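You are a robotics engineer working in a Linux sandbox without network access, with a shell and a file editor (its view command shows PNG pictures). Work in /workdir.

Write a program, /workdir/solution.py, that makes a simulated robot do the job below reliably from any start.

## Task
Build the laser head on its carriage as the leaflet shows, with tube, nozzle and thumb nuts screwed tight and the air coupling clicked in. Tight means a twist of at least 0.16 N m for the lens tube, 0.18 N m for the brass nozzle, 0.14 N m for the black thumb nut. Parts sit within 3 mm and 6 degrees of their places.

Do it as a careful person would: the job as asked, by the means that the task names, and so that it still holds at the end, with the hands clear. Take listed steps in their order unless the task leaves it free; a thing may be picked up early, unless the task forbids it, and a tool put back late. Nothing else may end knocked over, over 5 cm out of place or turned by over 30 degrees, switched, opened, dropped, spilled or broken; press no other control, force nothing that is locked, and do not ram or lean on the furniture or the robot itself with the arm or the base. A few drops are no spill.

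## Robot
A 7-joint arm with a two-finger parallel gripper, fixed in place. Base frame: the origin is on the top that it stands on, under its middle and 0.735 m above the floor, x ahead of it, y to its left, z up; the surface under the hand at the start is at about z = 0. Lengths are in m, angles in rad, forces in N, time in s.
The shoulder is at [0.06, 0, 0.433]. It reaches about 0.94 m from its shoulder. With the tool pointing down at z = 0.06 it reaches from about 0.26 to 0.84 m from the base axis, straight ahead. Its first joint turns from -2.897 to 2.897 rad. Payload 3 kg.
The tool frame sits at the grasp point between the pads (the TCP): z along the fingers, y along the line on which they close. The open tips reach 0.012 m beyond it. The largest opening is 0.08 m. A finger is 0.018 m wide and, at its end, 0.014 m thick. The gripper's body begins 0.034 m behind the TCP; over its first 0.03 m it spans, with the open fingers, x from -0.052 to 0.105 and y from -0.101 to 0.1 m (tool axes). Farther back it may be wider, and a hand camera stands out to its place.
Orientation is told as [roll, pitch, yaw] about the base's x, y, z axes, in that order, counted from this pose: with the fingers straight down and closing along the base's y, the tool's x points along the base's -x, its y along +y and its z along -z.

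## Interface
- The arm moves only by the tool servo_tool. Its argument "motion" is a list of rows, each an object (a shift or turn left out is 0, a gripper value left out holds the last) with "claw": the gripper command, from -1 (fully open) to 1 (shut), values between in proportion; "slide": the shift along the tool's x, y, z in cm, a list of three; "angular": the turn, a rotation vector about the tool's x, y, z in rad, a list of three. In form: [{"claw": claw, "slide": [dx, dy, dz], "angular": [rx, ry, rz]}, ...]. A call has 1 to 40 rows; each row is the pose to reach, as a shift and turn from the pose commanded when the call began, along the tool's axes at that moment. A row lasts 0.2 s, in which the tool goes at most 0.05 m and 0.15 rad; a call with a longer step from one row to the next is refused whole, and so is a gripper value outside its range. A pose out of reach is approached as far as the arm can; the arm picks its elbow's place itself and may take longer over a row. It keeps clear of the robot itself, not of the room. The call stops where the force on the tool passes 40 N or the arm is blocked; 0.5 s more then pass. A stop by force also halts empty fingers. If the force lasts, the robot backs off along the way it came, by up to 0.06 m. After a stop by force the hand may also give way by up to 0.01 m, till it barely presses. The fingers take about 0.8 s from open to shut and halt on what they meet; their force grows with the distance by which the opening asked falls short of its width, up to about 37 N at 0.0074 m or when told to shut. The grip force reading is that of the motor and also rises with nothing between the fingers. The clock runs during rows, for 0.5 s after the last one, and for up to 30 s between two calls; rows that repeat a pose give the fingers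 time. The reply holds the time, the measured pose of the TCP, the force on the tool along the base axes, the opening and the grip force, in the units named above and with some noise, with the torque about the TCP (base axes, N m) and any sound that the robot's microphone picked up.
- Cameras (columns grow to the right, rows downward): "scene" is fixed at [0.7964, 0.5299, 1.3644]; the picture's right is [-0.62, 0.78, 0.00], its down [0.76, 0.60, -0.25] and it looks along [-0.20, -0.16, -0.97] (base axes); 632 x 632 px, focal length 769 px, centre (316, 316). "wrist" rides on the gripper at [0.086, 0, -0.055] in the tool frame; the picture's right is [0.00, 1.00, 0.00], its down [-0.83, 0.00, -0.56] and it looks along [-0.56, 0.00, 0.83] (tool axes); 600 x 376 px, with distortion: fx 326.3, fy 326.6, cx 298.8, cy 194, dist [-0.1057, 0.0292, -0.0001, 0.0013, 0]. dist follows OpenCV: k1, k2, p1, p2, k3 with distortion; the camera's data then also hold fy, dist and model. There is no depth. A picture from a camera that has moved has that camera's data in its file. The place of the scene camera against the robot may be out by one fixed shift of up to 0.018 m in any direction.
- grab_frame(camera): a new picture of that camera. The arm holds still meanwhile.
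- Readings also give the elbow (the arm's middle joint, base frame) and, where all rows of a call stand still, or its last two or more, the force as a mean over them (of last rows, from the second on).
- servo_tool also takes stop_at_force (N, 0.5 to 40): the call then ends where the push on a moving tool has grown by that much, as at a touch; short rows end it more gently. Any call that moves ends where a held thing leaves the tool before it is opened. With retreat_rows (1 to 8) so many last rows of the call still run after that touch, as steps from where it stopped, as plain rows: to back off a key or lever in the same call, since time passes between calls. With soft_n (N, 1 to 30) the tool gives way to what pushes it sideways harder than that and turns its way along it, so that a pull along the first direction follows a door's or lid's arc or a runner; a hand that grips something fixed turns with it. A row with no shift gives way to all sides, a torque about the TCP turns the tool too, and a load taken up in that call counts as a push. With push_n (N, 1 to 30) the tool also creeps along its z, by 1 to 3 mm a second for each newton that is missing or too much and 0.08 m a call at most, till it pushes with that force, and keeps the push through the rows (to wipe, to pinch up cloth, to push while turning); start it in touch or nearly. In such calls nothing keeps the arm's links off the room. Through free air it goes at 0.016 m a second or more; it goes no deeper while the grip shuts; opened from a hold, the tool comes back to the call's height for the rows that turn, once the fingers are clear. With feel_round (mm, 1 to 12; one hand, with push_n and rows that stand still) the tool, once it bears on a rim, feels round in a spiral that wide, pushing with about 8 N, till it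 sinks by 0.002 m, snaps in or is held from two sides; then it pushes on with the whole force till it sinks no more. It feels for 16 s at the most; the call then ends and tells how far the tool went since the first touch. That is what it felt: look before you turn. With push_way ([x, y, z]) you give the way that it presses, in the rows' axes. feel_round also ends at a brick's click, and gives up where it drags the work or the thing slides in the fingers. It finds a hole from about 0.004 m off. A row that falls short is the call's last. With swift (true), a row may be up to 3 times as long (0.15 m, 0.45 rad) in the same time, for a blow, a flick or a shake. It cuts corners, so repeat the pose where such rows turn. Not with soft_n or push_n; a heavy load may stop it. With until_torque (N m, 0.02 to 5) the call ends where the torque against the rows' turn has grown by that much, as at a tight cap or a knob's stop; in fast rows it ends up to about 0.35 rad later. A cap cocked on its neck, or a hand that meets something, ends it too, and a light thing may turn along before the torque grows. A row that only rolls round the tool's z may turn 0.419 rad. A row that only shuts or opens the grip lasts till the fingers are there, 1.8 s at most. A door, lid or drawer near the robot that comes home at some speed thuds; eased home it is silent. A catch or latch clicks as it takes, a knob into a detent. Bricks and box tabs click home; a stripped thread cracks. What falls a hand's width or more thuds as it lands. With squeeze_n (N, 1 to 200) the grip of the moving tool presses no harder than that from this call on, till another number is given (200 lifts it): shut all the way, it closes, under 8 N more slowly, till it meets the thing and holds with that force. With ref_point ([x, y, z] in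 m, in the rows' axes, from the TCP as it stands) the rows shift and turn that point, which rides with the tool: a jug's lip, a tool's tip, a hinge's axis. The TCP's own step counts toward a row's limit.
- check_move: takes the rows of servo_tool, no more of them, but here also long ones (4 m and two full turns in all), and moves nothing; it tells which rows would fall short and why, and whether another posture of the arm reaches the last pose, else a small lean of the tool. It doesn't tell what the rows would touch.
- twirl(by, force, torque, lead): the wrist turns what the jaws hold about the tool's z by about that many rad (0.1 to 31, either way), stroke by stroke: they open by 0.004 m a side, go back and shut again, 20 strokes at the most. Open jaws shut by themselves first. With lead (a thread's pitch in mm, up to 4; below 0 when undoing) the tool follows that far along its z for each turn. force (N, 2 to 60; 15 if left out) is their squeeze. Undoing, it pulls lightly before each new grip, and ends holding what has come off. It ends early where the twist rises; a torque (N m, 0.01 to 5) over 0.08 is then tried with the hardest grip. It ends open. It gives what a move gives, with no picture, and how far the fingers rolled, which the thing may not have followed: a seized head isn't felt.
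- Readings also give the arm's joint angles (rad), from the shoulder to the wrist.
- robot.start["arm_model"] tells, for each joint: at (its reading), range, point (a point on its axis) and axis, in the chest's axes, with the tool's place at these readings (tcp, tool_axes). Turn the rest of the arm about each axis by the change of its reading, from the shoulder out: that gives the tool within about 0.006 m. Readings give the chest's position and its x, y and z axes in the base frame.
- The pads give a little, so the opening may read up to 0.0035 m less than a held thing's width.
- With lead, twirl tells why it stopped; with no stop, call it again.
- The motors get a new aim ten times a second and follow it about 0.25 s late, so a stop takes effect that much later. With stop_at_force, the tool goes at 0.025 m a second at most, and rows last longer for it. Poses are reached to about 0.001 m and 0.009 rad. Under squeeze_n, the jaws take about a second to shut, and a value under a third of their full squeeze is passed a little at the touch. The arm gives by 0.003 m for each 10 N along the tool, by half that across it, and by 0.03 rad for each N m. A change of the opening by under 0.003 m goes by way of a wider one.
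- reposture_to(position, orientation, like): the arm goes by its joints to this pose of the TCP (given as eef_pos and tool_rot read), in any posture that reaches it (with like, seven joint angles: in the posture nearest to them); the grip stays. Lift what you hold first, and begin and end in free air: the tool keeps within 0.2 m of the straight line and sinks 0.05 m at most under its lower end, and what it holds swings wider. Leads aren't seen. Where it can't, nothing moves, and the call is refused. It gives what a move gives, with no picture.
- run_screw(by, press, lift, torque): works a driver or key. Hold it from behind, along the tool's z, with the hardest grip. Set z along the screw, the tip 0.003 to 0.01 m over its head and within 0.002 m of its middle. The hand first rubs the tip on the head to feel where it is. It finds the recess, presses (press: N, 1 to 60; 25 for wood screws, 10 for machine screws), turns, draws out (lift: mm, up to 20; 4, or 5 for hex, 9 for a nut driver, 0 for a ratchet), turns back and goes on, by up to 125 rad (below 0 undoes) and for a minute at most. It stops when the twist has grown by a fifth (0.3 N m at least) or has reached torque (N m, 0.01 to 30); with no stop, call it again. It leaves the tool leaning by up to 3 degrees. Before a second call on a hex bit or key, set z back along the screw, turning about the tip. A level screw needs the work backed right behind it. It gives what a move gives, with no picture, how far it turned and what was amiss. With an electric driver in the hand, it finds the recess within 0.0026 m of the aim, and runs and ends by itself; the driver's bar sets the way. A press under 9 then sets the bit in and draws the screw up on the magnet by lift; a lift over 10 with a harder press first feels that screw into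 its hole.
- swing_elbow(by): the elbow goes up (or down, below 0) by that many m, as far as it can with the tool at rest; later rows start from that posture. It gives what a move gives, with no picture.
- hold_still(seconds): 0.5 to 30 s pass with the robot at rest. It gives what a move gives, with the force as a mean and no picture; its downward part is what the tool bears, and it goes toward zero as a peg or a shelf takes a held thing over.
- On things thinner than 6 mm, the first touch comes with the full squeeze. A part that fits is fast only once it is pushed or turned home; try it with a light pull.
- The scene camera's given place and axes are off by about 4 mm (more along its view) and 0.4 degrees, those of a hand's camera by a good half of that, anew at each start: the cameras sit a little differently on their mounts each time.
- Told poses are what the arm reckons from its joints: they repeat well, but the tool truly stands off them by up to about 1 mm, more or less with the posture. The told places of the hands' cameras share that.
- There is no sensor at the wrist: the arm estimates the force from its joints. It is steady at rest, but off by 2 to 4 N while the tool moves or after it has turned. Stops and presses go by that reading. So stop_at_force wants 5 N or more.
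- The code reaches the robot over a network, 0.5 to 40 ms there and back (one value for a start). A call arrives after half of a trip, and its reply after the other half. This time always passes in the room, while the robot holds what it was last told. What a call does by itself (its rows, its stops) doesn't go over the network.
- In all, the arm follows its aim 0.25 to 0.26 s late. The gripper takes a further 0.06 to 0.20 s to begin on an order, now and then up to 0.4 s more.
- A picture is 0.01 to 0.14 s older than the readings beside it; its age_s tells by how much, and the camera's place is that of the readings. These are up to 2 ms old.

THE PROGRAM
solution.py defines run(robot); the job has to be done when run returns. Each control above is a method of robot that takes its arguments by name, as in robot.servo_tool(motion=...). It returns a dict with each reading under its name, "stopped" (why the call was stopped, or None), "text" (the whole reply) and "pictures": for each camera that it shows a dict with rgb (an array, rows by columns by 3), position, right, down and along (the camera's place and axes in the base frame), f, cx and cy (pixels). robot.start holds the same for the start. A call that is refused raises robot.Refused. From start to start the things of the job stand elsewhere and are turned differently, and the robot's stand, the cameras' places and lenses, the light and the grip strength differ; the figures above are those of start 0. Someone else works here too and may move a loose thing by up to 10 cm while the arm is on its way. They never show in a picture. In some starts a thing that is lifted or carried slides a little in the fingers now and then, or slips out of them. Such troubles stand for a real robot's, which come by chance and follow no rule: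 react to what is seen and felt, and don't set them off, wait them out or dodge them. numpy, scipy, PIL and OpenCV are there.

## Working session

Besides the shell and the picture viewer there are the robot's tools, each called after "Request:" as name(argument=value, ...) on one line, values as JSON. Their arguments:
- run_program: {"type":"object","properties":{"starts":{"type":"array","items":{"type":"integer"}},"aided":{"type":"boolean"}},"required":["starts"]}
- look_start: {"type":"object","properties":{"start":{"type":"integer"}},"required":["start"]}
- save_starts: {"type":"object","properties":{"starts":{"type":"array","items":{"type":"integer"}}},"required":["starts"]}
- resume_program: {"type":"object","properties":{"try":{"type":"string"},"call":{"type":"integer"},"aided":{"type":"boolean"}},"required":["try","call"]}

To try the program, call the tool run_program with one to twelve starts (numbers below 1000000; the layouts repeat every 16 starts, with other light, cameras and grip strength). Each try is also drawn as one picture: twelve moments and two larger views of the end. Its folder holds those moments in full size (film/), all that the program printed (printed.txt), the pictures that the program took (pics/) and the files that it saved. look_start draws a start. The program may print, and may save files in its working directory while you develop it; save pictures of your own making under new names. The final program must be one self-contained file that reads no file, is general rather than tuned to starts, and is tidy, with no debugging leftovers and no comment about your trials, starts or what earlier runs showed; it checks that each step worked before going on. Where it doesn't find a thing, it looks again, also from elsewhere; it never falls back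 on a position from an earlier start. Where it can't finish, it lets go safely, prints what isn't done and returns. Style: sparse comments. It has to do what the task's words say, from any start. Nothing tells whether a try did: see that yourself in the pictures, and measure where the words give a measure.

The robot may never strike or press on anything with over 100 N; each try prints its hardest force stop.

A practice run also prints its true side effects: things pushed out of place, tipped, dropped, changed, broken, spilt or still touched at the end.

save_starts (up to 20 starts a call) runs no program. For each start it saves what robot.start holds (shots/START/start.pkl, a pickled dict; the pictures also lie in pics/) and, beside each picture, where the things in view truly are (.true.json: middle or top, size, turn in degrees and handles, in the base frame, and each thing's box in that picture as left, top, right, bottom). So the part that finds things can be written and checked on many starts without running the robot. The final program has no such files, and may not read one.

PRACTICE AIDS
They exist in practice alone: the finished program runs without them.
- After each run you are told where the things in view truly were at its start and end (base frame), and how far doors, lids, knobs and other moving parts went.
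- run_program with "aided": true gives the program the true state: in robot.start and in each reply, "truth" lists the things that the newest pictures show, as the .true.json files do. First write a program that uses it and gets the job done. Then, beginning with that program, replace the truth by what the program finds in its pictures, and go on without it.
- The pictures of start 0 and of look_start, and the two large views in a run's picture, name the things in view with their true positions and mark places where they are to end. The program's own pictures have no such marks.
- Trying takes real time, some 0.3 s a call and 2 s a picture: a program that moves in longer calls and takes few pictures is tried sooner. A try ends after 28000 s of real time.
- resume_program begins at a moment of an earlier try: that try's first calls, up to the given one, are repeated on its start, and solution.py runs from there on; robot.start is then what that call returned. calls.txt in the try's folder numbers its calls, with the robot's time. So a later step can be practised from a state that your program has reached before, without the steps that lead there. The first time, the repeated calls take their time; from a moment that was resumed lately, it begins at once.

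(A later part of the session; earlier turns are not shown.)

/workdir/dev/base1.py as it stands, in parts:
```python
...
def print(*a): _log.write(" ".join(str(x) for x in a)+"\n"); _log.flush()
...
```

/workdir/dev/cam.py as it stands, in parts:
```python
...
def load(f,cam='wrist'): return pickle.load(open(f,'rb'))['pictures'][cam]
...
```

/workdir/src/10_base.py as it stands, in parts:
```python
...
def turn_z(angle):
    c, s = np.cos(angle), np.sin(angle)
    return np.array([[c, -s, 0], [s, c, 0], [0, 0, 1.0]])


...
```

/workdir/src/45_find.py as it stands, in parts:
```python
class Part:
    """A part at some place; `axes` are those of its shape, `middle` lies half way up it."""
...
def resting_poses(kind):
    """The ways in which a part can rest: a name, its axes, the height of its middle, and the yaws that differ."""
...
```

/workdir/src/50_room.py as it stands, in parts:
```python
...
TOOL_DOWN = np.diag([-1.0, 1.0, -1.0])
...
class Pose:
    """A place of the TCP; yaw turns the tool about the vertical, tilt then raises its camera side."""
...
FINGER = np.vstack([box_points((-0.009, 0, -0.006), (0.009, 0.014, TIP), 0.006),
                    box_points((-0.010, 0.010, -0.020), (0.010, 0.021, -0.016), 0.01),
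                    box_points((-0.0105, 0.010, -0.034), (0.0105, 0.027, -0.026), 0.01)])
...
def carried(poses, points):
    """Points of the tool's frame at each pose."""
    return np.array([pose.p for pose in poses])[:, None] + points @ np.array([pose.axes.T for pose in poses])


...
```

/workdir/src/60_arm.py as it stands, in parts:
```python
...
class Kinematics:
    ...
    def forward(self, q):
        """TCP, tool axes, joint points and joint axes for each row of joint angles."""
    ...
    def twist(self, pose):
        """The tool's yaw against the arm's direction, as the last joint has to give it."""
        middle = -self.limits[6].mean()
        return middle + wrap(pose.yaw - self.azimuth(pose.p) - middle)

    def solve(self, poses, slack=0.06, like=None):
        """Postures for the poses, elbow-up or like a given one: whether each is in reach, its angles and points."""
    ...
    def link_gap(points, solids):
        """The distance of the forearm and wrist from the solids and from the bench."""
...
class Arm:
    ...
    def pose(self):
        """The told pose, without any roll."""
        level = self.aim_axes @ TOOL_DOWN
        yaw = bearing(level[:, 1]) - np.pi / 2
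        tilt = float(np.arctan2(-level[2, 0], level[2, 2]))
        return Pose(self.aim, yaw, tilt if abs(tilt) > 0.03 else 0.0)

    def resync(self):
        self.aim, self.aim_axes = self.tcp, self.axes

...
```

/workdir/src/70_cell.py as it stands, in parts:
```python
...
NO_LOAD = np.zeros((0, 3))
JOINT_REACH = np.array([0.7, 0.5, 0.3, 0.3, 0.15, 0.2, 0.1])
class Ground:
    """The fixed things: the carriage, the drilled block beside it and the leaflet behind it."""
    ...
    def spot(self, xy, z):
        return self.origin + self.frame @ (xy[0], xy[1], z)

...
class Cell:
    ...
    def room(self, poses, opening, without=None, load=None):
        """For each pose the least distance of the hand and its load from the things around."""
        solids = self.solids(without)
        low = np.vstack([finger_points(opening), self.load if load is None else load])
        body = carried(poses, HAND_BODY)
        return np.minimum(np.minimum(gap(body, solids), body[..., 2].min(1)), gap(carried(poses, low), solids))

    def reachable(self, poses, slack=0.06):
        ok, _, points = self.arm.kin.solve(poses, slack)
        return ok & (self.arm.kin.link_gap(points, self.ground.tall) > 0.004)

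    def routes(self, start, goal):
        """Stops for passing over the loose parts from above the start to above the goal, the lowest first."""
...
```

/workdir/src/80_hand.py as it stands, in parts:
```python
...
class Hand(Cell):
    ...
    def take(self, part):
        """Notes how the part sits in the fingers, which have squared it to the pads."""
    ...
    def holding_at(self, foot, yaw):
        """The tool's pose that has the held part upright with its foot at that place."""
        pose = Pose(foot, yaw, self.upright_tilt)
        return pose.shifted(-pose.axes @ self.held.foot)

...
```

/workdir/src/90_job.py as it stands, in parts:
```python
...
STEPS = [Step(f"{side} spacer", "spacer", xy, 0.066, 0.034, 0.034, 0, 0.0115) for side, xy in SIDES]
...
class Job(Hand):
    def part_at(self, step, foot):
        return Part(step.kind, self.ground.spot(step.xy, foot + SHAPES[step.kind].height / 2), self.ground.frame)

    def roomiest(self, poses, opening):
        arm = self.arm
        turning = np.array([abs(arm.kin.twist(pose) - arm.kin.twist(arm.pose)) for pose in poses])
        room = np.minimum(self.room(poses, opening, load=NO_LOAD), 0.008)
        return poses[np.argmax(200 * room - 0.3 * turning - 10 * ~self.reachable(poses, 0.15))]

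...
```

Request:
run_program(starts=[10,2,12,0], aided=true)

```text
start 10: the program ran to its end; ended at 1295 s after 347 calls; force stops 0; side effects: none; picture: runs/015_start10/film.png
truly, at the start (base frame, m): blue mirror slide middle [0.481, 0.682, 0.018], turned 21.0 degrees; red dot pointer middle [0.292, 0.372, 0.017], turned 68.0 degrees; mounted lens middle [0.271, 0.74, 0.008], turned -120.0 degrees; red seal ring middle [0.133, 0.735, 0.004], turned -91.0 degrees; steel spacer middle [0.214, 0.127, 0.005], turned 100.0 degrees; white guide wheel middle [0.219, 0.324, 0.006], turned 7.0 degrees; steel spacer middle [0.075, 0.397, 0.005], turned -129.0 degrees; white guide wheel middle [0.08, 0.492, 0.006], turned 177.0 degrees; air coupling middle [0.212, 0.52, 0.015], turned -168.0 degrees; lens tube middle [0.186, 0.558, 0.018], turned 59.0 degrees; brass nozzle middle [0.421, 0.588, 0.021], turned -179.0 degrees; black thumb nut middle [0.222, 0.437, 0.007], turned 138.0 degrees; black thumb nut middle [0.285, 0.236, 0.007], turned -174.0 degrees; leaflet middle [0.57, 0.421, 0.133], turned -94.0 degrees; drilled block middle [0.41, 0.31, 0.008], turned -90.0 degrees
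truly, at the end (base frame, m): blue mirror slide middle [0.34, 0.574, 0.06], turned -91.0 degrees; red dot pointer middle [0.353, 0.486, 0.059], turned 76.0 degrees; white guide wheel middle [0.28, 0.568, 0.05], turned 1.0 degrees; white guide wheel middle [0.28, 0.492, 0.05], turned 159.0 degrees; air coupling middle [0.327, 0.486, 0.065], turned 14.0 degrees; lens tube middle [0.34, 0.53, 0.078], turned 49.0 degrees; brass nozzle middle [0.34, 0.53, 0.11], turned 157.0 degrees; black thumb nut middle [0.28, 0.568, 0.062], turned 136.0 degrees; black thumb nut middle [0.28, 0.492, 0.062], turned -152.0 degrees; leaflet middle [0.57, 0.421, 0.133], turned -94.0 degrees; drilled block middle [0.41, 0.31, 0.008], turned -90.0 degrees

start 2: the program ran to its end; ended at 1042 s after 347 calls; force stops 0; side effects: none; picture: runs/015_start2/film.png
truly, at the start (base frame, m): blue mirror slide middle [0.324, 0.727, 0.018], turned 98.0 degrees; red dot pointer middle [0.085, 0.277, 0.017], turned -129.0 degrees; mounted lens middle [0.245, 0.61, 0.008], turned 8.0 degrees; red seal ring middle [0.517, 0.553, 0.004], turned 92.0 degrees; steel spacer middle [0.154, 0.368, 0.005], turned 147.0 degrees; white guide wheel middle [0.012, 0.485, 0.006], turned 87.0 degrees; steel spacer middle [0.275, 0.307, 0.005], turned -71.0 degrees; white guide wheel middle [0.312, 0.629, 0.006], turned 158.0 degrees; air coupling middle [0.356, 0.379, 0.015], turned -166.0 degrees; lens tube middle [0.36, 0.667, 0.018], turned 142.0 degrees; brass nozzle middle [0.373, 0.57, 0.021], turned 154.0 degrees; black thumb nut middle [0.209, 0.383, 0.007], turned -91.0 degrees; black thumb nut middle [0.251, 0.146, 0.007], turned -20.0 degrees; leaflet middle [0.534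, 0.342, 0.133], turned -137.0 degrees; drilled block middle [0.191, 0.248, 0.008], turned -135.0 degrees
truly, at the end (base frame, m): blue mirror slide middle [0.324, 0.727, 0.018], turned 98.0 degrees; red dot pointer middle [0.064, 0.342, 0.006], turned 102.0 degrees; mounted lens middle [0.245, 0.61, 0.008], turned 8.0 degrees; red seal ring middle [0.517, 0.553, 0.004], turned 92.0 degrees; steel spacer middle [0.281, 0.522, 0.039], turned 141.0 degrees; white guide wheel middle [0.228, 0.468, 0.05], turned 60.0 degrees; white guide wheel middle [0.281, 0.522, 0.05], turned 179.0 degrees; air coupling middle [0.257, 0.431, 0.065], turned -158.0 degrees; lens tube middle [0.36, 0.667, 0.018], turned 142.0 degrees; brass nozzle middle [0.373, 0.57, 0.021], turned 154.0 degrees; black thumb nut middle [0.281, 0.522, 0.062], turned -118.0 degrees; black thumb nut middle [0.228, 0.468, 0.062], turned 53.0 degrees; drilled block middle [0.191, 0.248, 0.008], turned -135.0 degrees
Stopped: the pointer could not be picked up. Not fitted: pointer, mirror slide, lens tube, lens, seal ring, nozzle.

start 12: the program ran to its end; ended at 210 s after 94 calls; force stops 0; side effects: none; picture: runs/015_start12/film.png
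truly, at the start (base frame, m): blue mirror slide middle [0.677, 0.273, 0.018], turned -9.0 degrees; red dot pointer middle [0.401, 0.072, 0.017], turned 113.0 degrees; mounted lens middle [0.592, 0.161, 0.008], turned -19.0 degrees; red seal ring middle [0.721, 0.131, 0.004], turned -68.0 degrees; steel spacer middle [0.576, 0.243, 0.005], turned -168.0 degrees; white guide wheel middle [0.164, 0.054, 0.006], turned 85.0 degrees; steel spacer middle [0.563, 0.29, 0.005], turned 179.0 degrees; white guide wheel middle [0.398, 0.291, 0.006], turned 72.0 degrees; air coupling middle [0.249, 0.195, 0.015], turned 87.0 degrees; lens tube middle [0.462, 0.066, 0.018], turned 100.0 degrees; brass nozzle middle [0.364, 0.206, 0.021], turned 102.0 degrees; black thumb nut middle [0.204, 0.253, 0.007], turned -6.0 degrees; black thumb nut middle [0.366, 0.133, 0.007], turned -17.0 degrees; leaflet middle [0.477, -0.091, 0.133], turned 174.0 degrees
truly, at the end (base frame, m): blue mirror slide middle [0.677, 0.273, 0.018], turned -9.0 degrees; red dot pointer middle [0.401, 0.072, 0.017], turned 113.0 degrees; mounted lens middle [0.592, 0.161, 0.008], turned -19.0 degrees; red seal ring middle [0.721, 0.131, 0.004], turned -68.0 degrees; white guide wheel middle [0.164, 0.054, 0.006], turned 85.0 degrees; steel spacer middle [0.442, 0.22, 0.039], turned -176.0 degrees; white guide wheel middle [0.518, 0.22, 0.05], turned 38.0 degrees; air coupling middle [0.249, 0.195, 0.015], turned 87.0 degrees; lens tube middle [0.462, 0.066, 0.018], turned 100.0 degrees; brass nozzle middle [0.364, 0.206, 0.021], turned 102.0 degrees; black thumb nut middle [0.204, 0.253, 0.007], turned -6.0 degrees; black thumb nut middle [0.366, 0.133, 0.007], turned -17.0 degrees; leaflet middle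 [0.477, -0.091, 0.133], turned 174.0 degrees; drilled block middle [0.26, 0.09, 0.008], turned 180.0 degrees
Stopped: the wheel cannot be gripped where it is. Not fitted: right wheel, left thumb nut, right thumb nut, air coupling, pointer, mirror slide, lens tube, lens, seal ring, nozzle.

start 0: the program ran to its end; ended at 1091 s after 313 calls; force stops 0; side effects: none; picture: runs/015_start0/film.png
truly, at the start (base frame, m): blue mirror slide middle [0.863, 0.255, 0.018], turned 167.0 degrees; red dot pointer middle [0.336, 0.062, 0.017], turned -136.0 degrees; mounted lens middle [0.581, 0.026, 0.008], turned -67.0 degrees; red seal ring middle [0.719, 0.129, 0.004], turned -10.0 degrees; steel spacer middle [0.361, 0.235, 0.005], turned -43.0 degrees; white guide wheel middle [0.457, 0.327, 0.006], turned -147.0 degrees; steel spacer middle [0.299, 0.364, 0.005], turned 93.0 degrees; white guide wheel middle [0.296, -0.068, 0.006], turned -62.0 degrees; air coupling middle [0.192, 0.199, 0.015], turned 179.0 degrees; lens tube middle [0.73, 0.033, 0.018], turned 34.0 degrees; brass nozzle middle [0.652, 0.178, 0.021], turned 165.0 degrees; black thumb nut middle [0.471, 0.012, 0.007], turned -43.0 degrees; black thumb nut middle [0.205, 0.382, 0.007], turned 122.0 degrees; drilled block middle [0.26, 0.04, 0.008], turned 180.0 degrees
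truly, at the end (base frame, m): blue mirror slide middle [0.524, 0.11, 0.06], turned 179.0 degrees; red dot pointer middle [0.436, 0.097, 0.059], turned -151.0 degrees; white guide wheel middle [0.518, 0.17, 0.05], turned 117.0 degrees; white guide wheel middle [0.442, 0.17, 0.05], turned -3.0 degrees; air coupling middle [0.436, 0.123, 0.065], turned 141.0 degrees; lens tube middle [0.48, 0.11, 0.078], turned 47.0 degrees; brass nozzle middle [0.48, 0.11, 0.11], turned 131.0 degrees; black thumb nut middle [0.518, 0.17, 0.062], turned -24.0 degrees; black thumb nut middle [0.442, 0.17, 0.062], turned 74.0 degrees; leaflet middle [0.577, -0.154, 0.133], turned -177.0 degrees; drilled block middle [0.26, 0.04, 0.008], turned 180.0 degrees
```

```bash
cd /workdir && ls runs | tail -5 && for s in 10 0; do echo == $s; grep -E "^(STEP|HOLD|IN|FAST|FOOT|TAKEBACK|PUT|END|  !|  REF)" runs/015_start$s/log.txt | cut -c1-150 | tr '\n' '|' | sed 's/|STEP/\nSTEP/g'; echo; done
```

```text
014_start2
015_start0
015_start10
015_start12
015_start2
== 10
STEP left spacer call 26|HOLD spacer [-0.1  0.2 -0. ] 0.5 true [(array([ 0.1, -0.6, -0.2]), 0)]|IN left spacer [  0.6   0.1 -34.4] 0.034|FAST left spacer True|FOOT left spacer 1.2
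STEP right spacer call 45|PUT spacer -0.35 upright|HOLD spacer [-0.5  0.3  0. ] 0.44 true [(array([-1.4,  0.4,  0.3]), 0)]|IN right spacer [  0.6  -0.2 -34.3] 0.034|FAST right spacer True|FOOT right spacer 1.0
STEP left wheel call 78|HOLD wheel [-0.1  0.6 -0. ] 0.7 true [(array([-1. ,  0.4,  0.7]), 0)]|IN left wheel [ -0.1   0.4 -44.3] 0.044|FAST left wheel True|FOOT left wheel 0.7
STEP right wheel call 97|HOLD wheel [0.6 0.3 0. ] 0.73 true [(array([0.6, 0.2, 0.4]), 0)]|IN right wheel [  0.3  -0.1 -44.2] 0.044|FAST right wheel True|FOOT right wheel 0.5
STEP left thumb nut call 115|HOLD nut [0.  0.6 0. ] 0.52 true [(array([-0.9,  0. , -0.2]), 0)]|IN left thumb nut [ -0.1   0.1 -61.9] 0.062|FAST left thumb nut True|FOOT left thumb nut 1.3
STEP right thumb nut call 135|HOLD nut [-0.1  0.6 -0. ] 0.53 true [(array([-1.6,  0.9,  0.5]), 1)]|IN right thumb nut [  0.3  -0.4 -62. ] 0.062|FAST right thumb nut True|FOOT right thumb nut 1.1
STEP air coupling call 160|PUT coupling -0.62 lying|PUT coupling -0.62 upright|HOLD coupling [0.7 0.8 0. ] 0.55 true [(array([-0.2,  0.7, -0.1]), 0)]|IN air coupling [  0.5  -0.2 -56.2] 0.055|FAST air coupling True|FOOT air coupling 1.3
STEP pointer call 213|HOLD pointer [-0.2  1.1 -0. ] 0.36 true [(array([-1.1,  0.8,  0.1]), 0)]|IN pointer [  0.1  -0.5 -42.5] 0.042|FAST pointer True|FOOT pointer 0.9
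STEP mirror slide call 234|PUT slide 0.35 upright|HOLD slide [ 0.9  0.2 -0. ] 0.5 true [(array([1.2, 0.6, 0.3]), 0)]|IN mirror slide [ -0.1  -0.2 -41.5] 0.042|FAST mirror slide True|FOOT mirror slide 1.1
STEP lens tube call 265|HOLD tube [1.1 0.5 0. ] 0.65 true [(array([0.1, 1.1, 0.7]), 0)]|IN lens tube [  0.7  -0.2 -64.7] 0.064|FAST lens tube True|FOOT lens tube 1.3
STEP lens call 286|HOLD lens [-0.2  0.2  0. ] 0.36 true [(array([ 0.2,  0.6, -0.6]), 0)]|IN lens [ -0.1  -0.3 -90.1] 0.09|FAST lens True|FOOT lens 1.4
STEP seal ring call 306|HOLD ring [ 0.5  0.4 -0. ] 0.59 true [(array([-0.8,  1.2,  0.4]), 0)]|IN seal ring [  0.7  -0.5 -96. ] 0.096|FAST seal ring True|FOOT seal ring 1.6
STEP nozzle call 326|HOLD nozzle [-0.1 -1.3  0. ] 0.32 true [(array([ 0.9, -0.6, -0.1]), 0)]|IN nozzle [ -0.4   1.1 -93.5] 0.0935|FAST nozzle True|FOOT nozzle 1.0|END cpu 74.35343886|
== 0
STEP left spacer call 14|HOLD spacer [0.1 0.5 0. ] 0.54 true [(array([-1.7, -0.4,  0. ]), 0)]|IN left spacer [  0.5   0.  -33.9] 0.034|FAST left spacer True|FOOT left spacer 0.6
STEP right spacer call 32|HOLD spacer [ 0.7  0.3 -0. ] 0.53 true [(array([-1.2, -0.6, -0.2]), 0)]|IN right spacer [  0.5  -0.2 -34.2] 0.034|FAST right spacer True|FOOT right spacer 0.2
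STEP left wheel call 50|HOLD wheel [ 0.9 -0.4  0. ] 0.81 true [(array([-0.7, -0.1,  0.8]), 0)]|IN left wheel [  0.5   0.2 -44.1] 0.044|FAST left wheel True|FOOT left wheel -0.1
STEP right wheel call 70|PUT wheel 0.2 upright|HOLD wheel [-0.  -0.8  0. ] 0.79 true [(array([-0.7,  0.8, -0. ]), 0)]|IN right wheel [  0.7  -0.  -43.9] 0.044|FAST right wheel True|FOOT right wheel 0.0
STEP left thumb nut call 103|HOLD nut [ 0.3 -0.7 -0. ] 0.49 true [(array([-0.7, -0.1, -0.3]), 1)]|IN left thumb nut [  0.3   0.5 -61.5] 0.062|FAST left thumb nut True|FOOT left thumb nut 0.5
STEP right thumb nut call 125|HOLD nut [-0.7 -0.8 -0. ] 0.56 true [(array([-0.7,  0.6, -0.1]), 0)]|IN right thumb nut [  0.3   0.3 -61.7] 0.062|FAST right thumb nut True|FOOT right thumb nut 0.5
STEP air coupling call 145|PUT coupling -0.2 upright|HOLD coupling [ 0.3  0.6 -0. ] 0.49 true [(array([-1.1, -0.3, -0.4]), 0)]|IN air coupling [ -0.5   0.2 -54.5] 0.055|FAST air coupling True|FOOT air coupling 0.8
STEP pointer call 178|HOLD pointer [-0.7 -0.6  0. ] 0.39 true [(array([-2.4,  0. ,  0.2]), 0)]|IN pointer [  0.2   0.1 -42.1] 0.042|FAST pointer True|FOOT pointer 0.4
STEP mirror slide call 199|PUT slide 0.72 upright|HOLD slide [-0.7  0.7  0. ] 0.43 true [(array([-0.8,  0.5,  0.2]), 0)]|IN mirror slide [ -0.8   0.1 -41.8] 0.042|FAST mirror slide True|FOOT mirror slide 0.4
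STEP lens tube call 232|HOLD tube [-0.3  0.1  0. ] 0.63 true [(array([-1.6, -0.5, -0.3]), 1)]|IN lens tube [  0.4  -0.2 -64.7] 0.064|FAST lens tube True|FOOT lens tube 0.5
STEP lens call 252|HOLD lens [ 0.1 -0.7 -0. ] 0.49 true [(array([ 0.3,  0.1, -0.4]), 0)]|IN lens [ -0.    0.1 -90.2] 0.09|FAST lens True|FOOT lens 0.6
STEP seal ring call 271|HOLD ring [ 1.1 -0.8  0. ] 0.62 true [(array([-0.1, -0.2, -0. ]), 0)]|IN seal ring [  0.8  -0.2 -96.4] 0.096|FAST seal ring True|FOOT seal ring 0.8
STEP nozzle call 291|HOLD nozzle [ 0.4 -1.  -0. ] 0.34 true [(array([-0.3, -0.4,  0.4]), 0)]|IN nozzle [  0.    1.  -93.6] 0.0935|FAST nozzle True|FOOT nozzle 0.3|END cpu 65.753996904|
```

```bash
cd /workdir && sed -n '/^STEP pointer/,$p' runs/015_start2/log.txt | cut -c1-250 | head -90
```

```text
STEP pointer call 177
  grip pointer [0.09   0.2811 0.0294] inverted tw -48 tilt 0.90 open 0.024 then -0.62 lying
  #178 servo 4  768.0 [0.256, 0.4306, 0.1622] [0.004, 0.007, -0.267] F [0.0, 0.1, -0.9] o 0.0019 0.1 q [0.3, 0.0, 2.5, 0.0, 0.3, 1.4] 
  #179 servo 1  769.1 [0.2561, 0.4306, 0.1622] [0.004, 0.007, -0.267] F [-0.1, 0.0, -0.8] o 0.024 0.1 q [0.3, 0.0, 2.5, 0.0, 0.3, 1.4] 
  #180 repos 0  771.5 [0.124, 0.3067, 0.1641] [0.005, 0.899, 0.632] F [-1.1, 0.5, -1.7] o 0.024 0.0 q [0.4, 0.0, 2.4, 0.4, 1.2, 0.2] 
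  #181 servo 6  773.2 [0.1248, 0.3067, 0.0633] [0.004, 0.899, 0.63] F [-1.9, -0.7, -2.0] o 0.024 0.1 q [0.7, 0.1, 2.3, 0.4, 1.0, 0.1] 
  #182 picture wrist pointer
  saw pointer(0.084 0.277 t1.08 v0.53)
  grip pointer [0.0839 0.2772 0.032 ] upright tw 167 tilt 0.00 open 0.024 then 0.00 upright
  #183 servo 4  775.3 [0.1244, 0.3062, 0.0995] [0.004, 0.899, 0.628] F [-1.3, 1.5, -2.6] o 0.024 0.0 q [0.6, 0.1, 2.4, 0.4, 1.1, 0.1] 
  #184 repos 0  780.0 [0.0841, 0.277, 0.097] [-0.002, 0.005, -1.885] F [-1.3, 1.2, -1.9] o 0.024 0.0 q [0.4, -0.1, 3.0, -0.2, -0.2, -2.7] 
  #185 servo 1  780.7 [0.0843, 0.2768, 0.0871] [-0.002, 0.004, -1.887] F [-1.1, 2.0, -1.6] o 0.024 0.1 q [0.4, -0.1, 3.0, -0.2, -0.3, -2.7] 
  #186 picture wrist pointer
  saw pointer(0.084 0.278 t1.01 v0.99) wheel(-0.185 0.178 t0.53 v-0.02) spacer(-0.108 0.170 t0.53 v-0.02)
  grip pointer [0.0841 0.2777 0.032 ] upright tw 167 tilt 0.00 open 0.024 then 0.00 upright
  #187 servo 4  783.0 [0.0842, 0.2774, 0.0716] [-0.002, 0.004, -1.887] F [-2.2, 2.1, -0.9] o 0.024 0.1 q [0.5, -0.1, 2.9, -0.2, -0.3, -2.7] 
  #188 servo 10 {'stop_at_force': 8} 785.5 [0.0843, 0.2777, 0.032] [-0.002, 0.004, -1.887] F [1.7, 0.1, 1.1] o 0.024 0.0 q [0.7, -0.1, 2.8, -0.2, -0.4, -2.7] 
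  #189 servo 1 {'squeeze_n': 30} 786.7 [0.0843, 0.2777, 0.0321] [-0.002, 0.004, -1.887] F [1.7, 0.5, 1.3] o 0.0111 22.5 q [0.7, -0.1, 2.8, -0.2, -0.4, -2.7] 
TOOK pointer [0.0841 0.2777 0.017 ] [-0.1379 -0.     15.0999] open 0.0111 [('pointer', [0.084, 0.277, 0.017], 0, -129.0)]
  ! travel Trouble there is no clear way
  ! insert Trouble there is no clear way
PUT pointer 0.0 upright
  #190 servo 4  788.4 [0.084, 0.2771, 0.0822] [-0.002, 0.004, -1.887] F [1.4, 1.4, 0.5] o 0.0111 23.6 q [0.5, -0.1, 3.0, -0.2, -0.3, -2.7] 
  #191 repos 0  789.4 [0.0653, 0.3452, 0.0819] [0.002, 0.0, -1.888] F [1.5, 1.1, 0.2] o 0.0111 22.9 q [0.5, -0.1, 2.8, -0.2, -0.1, -2.7] 
  #192 servo 4  790.7 [0.065, 0.3448, 0.0476] [0.002, 0.0, -1.888] F [0.4, 0.1, 1.4] o 0.0111 23.0 q [0.6, -0.1, 2.7, -0.2, -0.2, -2.6] 
  #193 servo 11 {'stop_at_force': 5.0} 793.4 [0.0654, 0.345, 0.032] [0.002, 0.0, -1.888] F [0.6, 0.2, 0.6] o 0.0111 22.9 q [0.7, -0.1, 2.7, -0.2, -0.2, -2.6] ["stopped in row 11: the force on the tool changed by as much as was asked; the commanded po
  #194 servo 1  794.5 [0.0654, 0.345, 0.032] [0.002, 0.0, -1.888] F [0.5, 0.2, 0.8] o 0.025 0.0 q [0.7, -0.1, 2.7, -0.2, -0.2, -2.6] 
  #195 servo 4  795.9 [0.0656, 0.3442, 0.0872] [0.002, 0.002, -1.888] F [1.5, 0.4, -1.0] o 0.025 0.0 q [0.4, -0.1, 2.8, -0.3, -0.1, -2.6] 
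  grip pointer [0.0654 0.3449 0.032 ] upright tw 163 tilt 0.00 open 0.024 then 0.00 upright
  #196 repos 0  797.0 [0.0654, 0.3446, 0.0871] [0.0, 0.0, -1.886] F [0.8, -0.6, -1.3] o 0.025 0.1 q [0.4, -0.0, 2.8, -0.1, -0.1, -2.7] 
  #197 picture wrist pointer
  saw pointer(0.065 0.345 t1.21 v1.16)
  grip pointer [0.0647 0.3452 0.032 ] upright tw 163 tilt 0.00 open 0.024 then 0.00 upright
  #198 servo 4  806.5 [0.0649, 0.3455, 0.0719] [-0.002, 0.0, -1.885] F [0.6, 0.7, -1.5] o 0.025 0.1 q [0.5, -0.0, 2.8, -0.1, -0.1, -2.7] 
  #199 servo 11 {'stop_at_force': 8} 809.3 [0.0646, 0.3451, 0.0318] [-0.002, 0.0, -1.885] F [0.8, -0.2, -0.1] o 0.025 0.0 q [0.7, -0.0, 2.7, -0.1, -0.2, -2.7] 
  #200 servo 1 {'squeeze_n': 30} 810.2 [0.0646, 0.3452, 0.0319] [-0.002, 0.0, -1.885] F [0.8, 0.0, 0.2] o 0.0111 23.3 q [0.7, -0.0, 2.7, -0.1, -0.2, -2.7] 
TOOK pointer [0.0647 0.3452 0.017 ] [ 0.027   0.     14.8999] open 0.0111 [('pointer', [0.064, 0.344, 0.017], 0, -128.0)]
  ! travel Trouble there is no clear way
  ! insert Trouble there is no clear way
PUT pointer 0.0 upright
  #201 servo 4  811.9 [0.0646, 0.3451, 0.0819] [-0.002, 0.0, -1.885] F [0.9, -0.3, -0.2] o 0.0111 22.8 q [0.5, -0.0, 2.8, -0.2, -0.1, -2.7] 
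  #202 repos 0  812.6 [0.0655, 0.3446, 0.0821] [-0.002, 0.0, -1.885] F [0.6, -0.4, -0.1] o 0.0111 22.8 q [0.5, -0.0, 2.8, -0.2, -0.1, -2.7] 
  #203 servo 4  814.0 [0.0653, 0.3446, 0.0471] [-0.002, 0.0, -1.885] F [-0.6, 0.3, -1.0] o 0.0111 23.4 q [0.6, -0.1, 2.7, -0.2, -0.2, -2.7] 
  #204 servo 11 {'stop_at_force': 5.0} 816.7 [0.0655, 0.3448, 0.0319] [-0.002, 0.0, -1.885] F [0.1, -0.8, 2.2] o 0.0111 22.8 q [0.7, -0.1, 2.7, -0.2, -0.2, -2.7] ["stopped in row 11: the force on the tool changed by as much as was asked; the commande
  #205 servo 1  817.6 [0.0655, 0.3448, 0.0318] [-0.002, 0.0, -1.885] F [0.1, -0.6, 1.6] o 0.025 0.1 q [0.7, -0.1, 2.7, -0.2, -0.2, -2.7] 
  #206 servo 4  818.9 [0.0654, 0.3446, 0.0867] [0.0, 0.0, -1.885] F [0.8, -0.7, 0.8] o 0.025 0.0 q [0.4, -0.0, 2.8, -0.2, -0.1, -2.7] 
  grip pointer [0.0655 0.3448 0.032 ] upright tw 163 tilt 0.00 open 0.024 then 0.00 upright
  #207 repos 0  820.0 [0.0655, 0.3448, 0.0868] [-0.002, 0.0, -1.885] F [1.0, -0.5, 0.7] o 0.025 0.1 q [0.4, -0.0, 2.8, -0.2, -0.1, -2.7] 
  #208 picture wrist pointer
  saw pointer(0.065 0.345 t1.20 v1.15) nut(0.150 0.248 t0.51 v-0.04) spacer(-0.148 0.232 t0.50 v-0.05)
  grip pointer [0.0647 0.345  0.032 ] upright tw 163 tilt 0.00 open 0.024 then 0.00 upright
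  #209 servo 4  825.2 [0.0646, 0.3451, 0.0721] [-0.002, 0.0, -1.885] F [1.6, -0.9, 0.5] o 0.025 0.0 q [0.5, -0.1, 2.8, -0.2, -0.1, -2.7] 
  #210 servo 10 {'stop_at_force': 8} 827.7 [0.0646, 0.3451, 0.0321] [-0.002, 0.0, -1.885] F [-0.3, 0.3, 0.7] o 0.025 0.1 q [0.7, -0.1, 2.7, -0.2, -0.2, -2.7] 
  #211 servo 1 {'squeeze_n': 30} 828.9 [0.0646, 0.3451, 0.0322] [-0.002, 0.0, -1.885] F [0.0, 0.2, 0.9] o 0.0111 23.2 q [0.7, -0.1, 2.7, -0.2, -0.2, -2.7] 
TOOK pointer [0.0647 0.345  0.017 ] [-0.0692  0.     15.1996] open 0.0111 [('pointer', [0.064, 0.344, 0.017], 0, -128.0)]
  ! travel Trouble there is no clear way
  ! insert Trouble there is no clear way
PUT pointer 0.0 upright
  #212 servo 4  830.7 [0.0651, 0.345, 0.0827] [0.0, 0.0, -1.886] F [-1.6, 0.4, 0.0] o 0.0111 23.1 q [0.5, -0.0, 2.8, -0.2, -0.1, -2.7] 
  #213 repos 0  831.6 [0.0651, 0.345, 0.0824] [-0.002, 0.0, -1.885] F [-1.5, 0.5, 0.1] o 0.0111 22.9 q [0.5, -0.0, 2.8, -0.2, -0.1, -2.7] 
  #214 servo 4  832.9 [0.0655, 0.3443, 0.0471] [-0.002, 0.0, -1.885] F [-1.1, 0.6, 0.2] o 0.0111 22.9 q [0.6, -0.1, 2.7, -0.2, -0.2, -2.7] 
  #215 servo 11 {'stop_at_force': 5.0} 835.6 [0.0653, 0.3451, 0.0321] [-0.002, 0.0, -1.885] F [-0.3, -0.2, 0.0] o 0.0111 23.2 q [0.7, -0.1, 2.7, -0.2, -0.2, -2.6] ["stopped in row 11: the force on the tool changed by as much as was asked; the command
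  #216 servo 1  836.5 [0.0654, 0.3451, 0.032] [-0.002, 0.0, -1.886] F [-0.4, 0.0, 0.1] o 0.025 0.2 q [0.7, -0.1, 2.7, -0.2, -0.2, -2.6] 
  #217 servo 4  837.9 [0.0653, 0.3444, 0.0871] [0.0, 0.0, -1.885] F [0.5, -0.7, 0.9] o 0.025 0.1 q [0.4, -0.1, 2.8, -0.3, -0.1, -2.6] 
  grip pointer [0.0652 0.345  0.032 ] upright tw 163 tilt 0.00 open 0.024 then 0.00 upright
  #218 repos 0  839.0 [0.0653, 0.3448, 0.0871] [-0.002, 0.0, -1.885] F [1.2, -0.3, 0.1] o 0.025 0.1 q [0.4, -0.0, 2.8, -0.1, -0.1, -2.8] 
  #219 picture wrist pointer
  saw pointer(0.065 0.345 t1.19 v1.14) nut(0.150 0.248 t0.54 v-0.01) spacer(-0.148 0.232 t0.53 v-0.02)
  grip pointer [0.0646 0.3452 0.032 ] upright tw 163 tilt 0.00 open 0.024 then 0.00 upright
  #220 servo 4  843.4 [0.0641, 0.3453, 0.072] [-0.002, 0.0, -1.886] F [0.7, -0.4, -0.8] o 0.025 0.1 q [0.5, -0.0, 2.8, -0.1, -0.1, -2.8] 
  #221 servo 10 {'stop_at_force': 8} 846.0 [0.0646, 0.3452, 0.0321] [-0.002, -0.002, -1.885] F [-1.1, 0.0, 1.4] o 0.025 0.1 q [0.7, -0.0, 2.7, -0.1, -0.2, -2.8] 
  #222 servo 1 {'squeeze_n': 30} 846.9 [0.0646, 0.3452, 0.0321] [-0.002, 0.0, -1.885] F [-1.2, 0.2, 1.4] o 0.0111 22.9 q [0.7, -0.0, 2.7, -0.1, -0.2, -2.8] 
TOOK pointer [0.0646 0.3452 0.017 ] [ 0.0034  0.     15.1   ] open 0.0111 [('pointer', [0.065, 0.344, 0.017], 0, -128.0)]
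  ! travel Trouble there is no clear way
  ! insert Trouble there is no clear way
PUT pointer 0.0 upright
  #223 servo 4  848.6 [0.0648, 0.3452, 0.0819] [0.0, 0.0, -1.885] F [-0.8, 0.5, 0.8] o 0.0111 22.9 q [0.5, -0.0, 2.8, -0.1, -0.1, -2.7] 
  #224 repos 0  849.3 [0.0648, 0.3452, 0.0817] [0.0, 0.0, -1.885] F [-0.8, 0.3, 0.8] o 0.0111 23.0 q [0.5, -0.0, 2.8, -0.1, -0.1, -2.7] 
  #225 servo 4  850.6 [0.0654, 0.3446, 0.047] [-0.002, 0.0, -1.885] F [-0.1, 0.9, 0.6] o 0.0112 22.7 q [0.6, -0.0, 2.7, -0.1, -0.2, -2.7] 
  #226 servo 11 {'stop_at_force': 5.0} 853.3 [0.0654, 0.3448, 0.0322] [0.0, -0.002, -1.885] F [-0.8, 0.2, 0.4] o 0.0112 23.0 q [0.7, -0.0, 2.7, -0.1, -0.2, -2.7] ["stopped in row 11: the force on the tool changed by as much as was asked; the commande
  #227 servo 1  854.5 [0.0654, 0.3448, 0.0322] [0.0, -0.002, -1.885] F [-0.8, 0.1, 0.2] o 0.0252 0.1 q [0.7, -0.0, 2.7, -0.1, -0.2, -2.7] 
  #228 servo 4  855.8 [0.0654, 0.3443, 0.0866] [0.0, 0.0, -1.885] F [0.2, -1.5, 0.9] o 0.0252 0.1 q [0.4, -0.0, 2.8, -0.2, -0.1, -2.7] 
  grip pointer [0.0654 0.3448 0.032 ] upright tw 163 tilt 0.00 open 0.024 then 0.00 upright
  #229 repos 0  856.9 [0.0655, 0.3447, 0.0875] [0.0, -0.002, -1.885] F [0.2, -1.3, 0.8] o 0.0252 0.0 q [0.4, -0.0, 2.8, -0.2, -0.1, -2.7] 
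  #230 picture wrist pointer
  saw pointer(0.065 0.345 t1.18 v1.13) spacer(-0.149 0.232 t0.53 v-0.02)
  grip pointer [0.0646 0.3449 0.032 ] upright tw 163 tilt 0.00 open 0.024 then 0.00 upright
  #231 servo 4  861.6 [0.0646, 0.3452, 0.072] [0.0, -0.002, -1.885] F [1.1, -1.8, 1.8] o 0.0252 0.0 q [0.5, -0.0, 2.8, -0.2, -0.1, -2.7] 
  #232 servo 11 {'stop_at_force': 8} 864.3 [0.0646, 0.3448, 0.0317] [-0.002, -0.002, -1.885] F [-1.9, -1.0, -1.4] o 0.0252 0.0 q [0.7, -0.1, 2.7, -0.2, -0.2, -2.7] 
  #233 servo 1 {'squeeze_n': 30} 865.4 [0.0646, 0.3448, 0.0317] [-0.002, -0.002, -1.885] F [-2.2, -0.9, -1.2] o 0.0112 23.1 q [0.7, -0.1, 2.7, -0.2, -0.2, -2.7] 
```

```bash
cd /workdir && cat >> dev/lib.py <<'EOF'
class Fake:
    class Refused(Exception): pass
    def __init__(s,start): s.start=start
def offline(d,done,pose=None,opening=0.08):
    """A Job with the map of that run, the truth as its parts and the arm at the pose."""
    cal=pickle.load(open('/workdir/'+d+'/cal.pkl','rb')); job=Job(Fake(cal['start']))
    job.bench.green=cal['green']; job.ground=Ground(np.r_[cal['ground'][0],cal['ground'][1]],job.bench); job.arm.fix=cal['fix']
    for step in STEPS[:done]: job.ground.fitted.append(job.part_at(step,step.seat))
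    if pose is not None: put_arm(job,pose,opening)
    return job
def put_arm(job,pose,opening):
    q=job.arm.kin.solve([pose],0.0)[1][0]
    job.arm.state=dict(job.arm.state,eef_pos=pose.p.tolist(),tool_rot=Rotation.from_matrix(pose.axes@TOOL_DOWN).as_euler('xyz').tolist(),opening=opening); job.arm.state['joint angles']=q.tolist(); job.arm.resync()
def add_part(job,kind,x,y,yaw=0,rest='upright'):
    r=[p for p in resting_poses(kind) if p[0]==rest][0]
    p=Part(kind,np.array([x,y,r[2]]),turn_z(yaw)@r[1],rest); p.votes=1; job.sightings.append(p); return p
EOF
cd dev && python3 - <<'EOF'
from lib import *
job=offline('runs/015_start2',7,Pose((0.0646,0.3452,0.0319),-1.885),0.0111)
p=add_part(job,'pointer',0.0646,0.3452); job.take(p); step=STEPS[7]; ground=job.ground; arm=job.arm; kin=arm.kin
poses=[job.holding_at(ground.spot(step.xy,step.start),y) for y in ground.yaw+np.radians(np.arange(0,360,10))]
print(job.room(poses,0.019,load=NO_LOAD).round(4)); print(job.reachable(poses,0.15)*1)
g=job.roomiest(poses,0.019); goal=job.holding_at(ground.spot(step.xy,step.entry+0.016),g.yaw); print(goal.p,np.degrees(kin.twist(goal)))
start=arm.pose
print(job.room([start],0.011),job.room([goal],0.011),ground.leaflet_known)
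for stops in job.routes(start,goal):
    risen,first,_=kin.solve(stops[:1],0.0,arm.state['joint angles']); ok,post,_=kin.solve(stops[1:],0.02)
    path = np.vstack([np.linspace(a, b, 2 + int(np.abs(b - a) @ JOINT_REACH / 0.02)) for a, b in zip(np.vstack([first, post]), post)])
    tcp,axes,points,_=kin.forward(path); sw=list(map(Frame,tcp,axes))
    print(stops[0].p,risen,ok,first[0].round(2),'low',carried(sw,np.vstack([FINGER,job.load]))[...,2].min().round(3),job.room(sw,0.011).min().round(4),kin.link_gap(points,ground.tall).min().round(3))
EOF
sed -n '/^STEP right wheel/,$p' ../runs/015_start12/log.txt | cut -c1-250 | head -30; grep MAP ../runs/015_start12/log.txt
```

```text
[-0.0036 -0.0049 -0.0066 -0.0034  0.0003  0.0019  0.0019  0.0019  0.0019  0.0019  0.0019  0.0019  0.0019  0.0019  0.0003 -0.0034 -0.0066 -0.0049 -0.0036 -0.0049 -0.0066 -0.0034  0.0003  0.0019
  0.0019  0.0019  0.0019  0.0019  0.0019  0.0019  0.0019  0.0019  0.0003 -0.0034 -0.0066 -0.0049]
[1 1 1 1 1 1 0 0 1 1 1 1 1 1 1 1 1 1 1 1 1 1 1 1 1 1 1 1 1 1 1 1 1 1 1 1]
[0.2741 0.413  0.1079] 212.28019694945786
[0.0625] [0.0125] True
[0.0646 0.3452 0.0819] [ True] [False] [ 1.56  0.46  0.    2.78 -0.   -0.1  -2.84] low 0.05 0.0054 0.1
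[0.0646 0.3452 0.0969] [ True] [False] [ 1.56  0.4   0.    2.81 -0.   -0.06 -2.84] low 0.065 0.0056 0.1
[0.0646 0.3452 0.1169] [ True] [False] [ 1.55  0.31  0.    2.83 -0.   -0.   -2.84] low 0.083 0.0079 0.1
[0.0646 0.3452 0.1419] [ True] [False] [ 1.55  0.21  0.    2.86 -0.    0.08 -2.84] low 0.109 0.0313 0.1
[0.0646 0.3452 0.1819] [ True] [False] [ 1.55  0.04  0.    2.89  0.    0.22 -2.84] low 0.15 0.0714 0.1
[0.0646 0.3452 0.2519] [ True] [False] [ 1.55 -0.24  0.    2.9   0.    0.49 -2.84] low 0.22 0.1 0.1
[0.0646 0.3452 0.3519] [ True] [False] [ 1.55 -0.53  0.    2.81  0.    0.86 -2.84] low 0.32 0.1 0.092
[0.0646 0.3452 0.0819] [ True] [ True False False] [ 1.56  0.46  0.    2.78 -0.   -0.1  -2.84] low 0.05 -0.0031 0.1
[0.0646 0.3452 0.0969] [ True] [ True False False] [ 1.56  0.4   0.    2.81 -0.   -0.06 -2.84] low 0.064 -0.0031 0.1
[0.0646 0.3452 0.1169] [ True] [ True False False] [ 1.55  0.31  0.    2.83 -0.   -0.   -2.84] low 0.082 0.0059 0.1
[0.0646 0.3452 0.1419] [ True] [ True False False] [ 1.55  0.21  0.    2.86 -0.    0.08 -2.84] low 0.109 0.031 0.1
[0.0646 0.3452 0.1819] [ True] [ True False False] [ 1.55  0.04  0.    2.89  0.    0.22 -2.84] low 0.15 0.071 0.1
[0.0646 0.3452 0.2519] [ True] [ True False False] [ 1.55 -0.24  0.    2.9   0.    0.49 -2.84] low 0.22 0.1 0.1
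[0.0646 0.3452 0.3519] [ True] [ True False False] [ 1.55 -0.53  0.    2.81  0.    0.86 -2.84] low 0.32 0.1 0.092
STEP right wheel call 93
  ! choose_grip Trouble the wheel cannot be gripped where it is
  ! pick Trouble the wheel cannot be gripped where it is
  ! choose_grip Trouble the wheel cannot be gripped where it is
  ! pick Trouble the wheel cannot be gripped where it is
  ! choose_grip Trouble the wheel cannot be gripped where it is
  ! pick Trouble the wheel cannot be gripped where it is
  ! choose_grip Trouble the wheel cannot be gripped where it is
  ! pick Trouble the wheel cannot be gripped where it is
  ! choose_grip Trouble the wheel cannot be gripped where it is
  ! pick Trouble the wheel cannot be gripped where it is
  ! choose_grip Trouble the wheel cannot be gripped where it is
  ! pick Trouble the wheel cannot be gripped where it is
  ! choose_grip Trouble the wheel cannot be gripped where it is
  ! pick Trouble the wheel cannot be gripped where it is
  ! choose_grip Trouble the wheel cannot be gripped where it is
  ! pick Trouble the wheel cannot be gripped where it is
  ! choose_grip Trouble the wheel cannot be gripped where it is
  ! pick Trouble the wheel cannot be gripped where it is
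  ! install Trouble the wheel cannot be gripped where it is
  #94 servo 31 {'stop_at_force': 10} 209.9 [0.515, 0.2199, 0.2397] [0.001, 0.002, -2.265] F [0.4, 0.3, 0.7] o 0.0136 0.1 q [0.2, 0.4, 2.4, -0.1, 0.6, -3.5] 
END cpu 67.555309941
MAP [0.4789 0.1856 0.    ] 180.07204991454643 [-0.0007 -0.0017  0.0017  0.0026 -0.0006 -0.0027] True wheel(0.397 0.291 t1.19 v1.50) slide(0.677 0.273 t1.03 v1.50) spacer(0.563 0.290 t0.89 v1.50) nozzle(0.363 0.206 t1.11 v1.50) coupling(0.248 0.194 t0.90 v1.50) lens(0.590 0.161 t1.15 v1.50) ring(0.719 0.130 t1.10 v1.50) spacer(0.575 0.241 t1.03 v1.50) nut(0.364 0.134 t0.96 v1.48) tube(0.461 0.066 t1.16 v1.20) nut(0.203 0.252 t1.20 v0.91) wheel(0.162 0.053 t1.22 v0.88) pointer(0.400 0.072 t1.13 v0.82)
```

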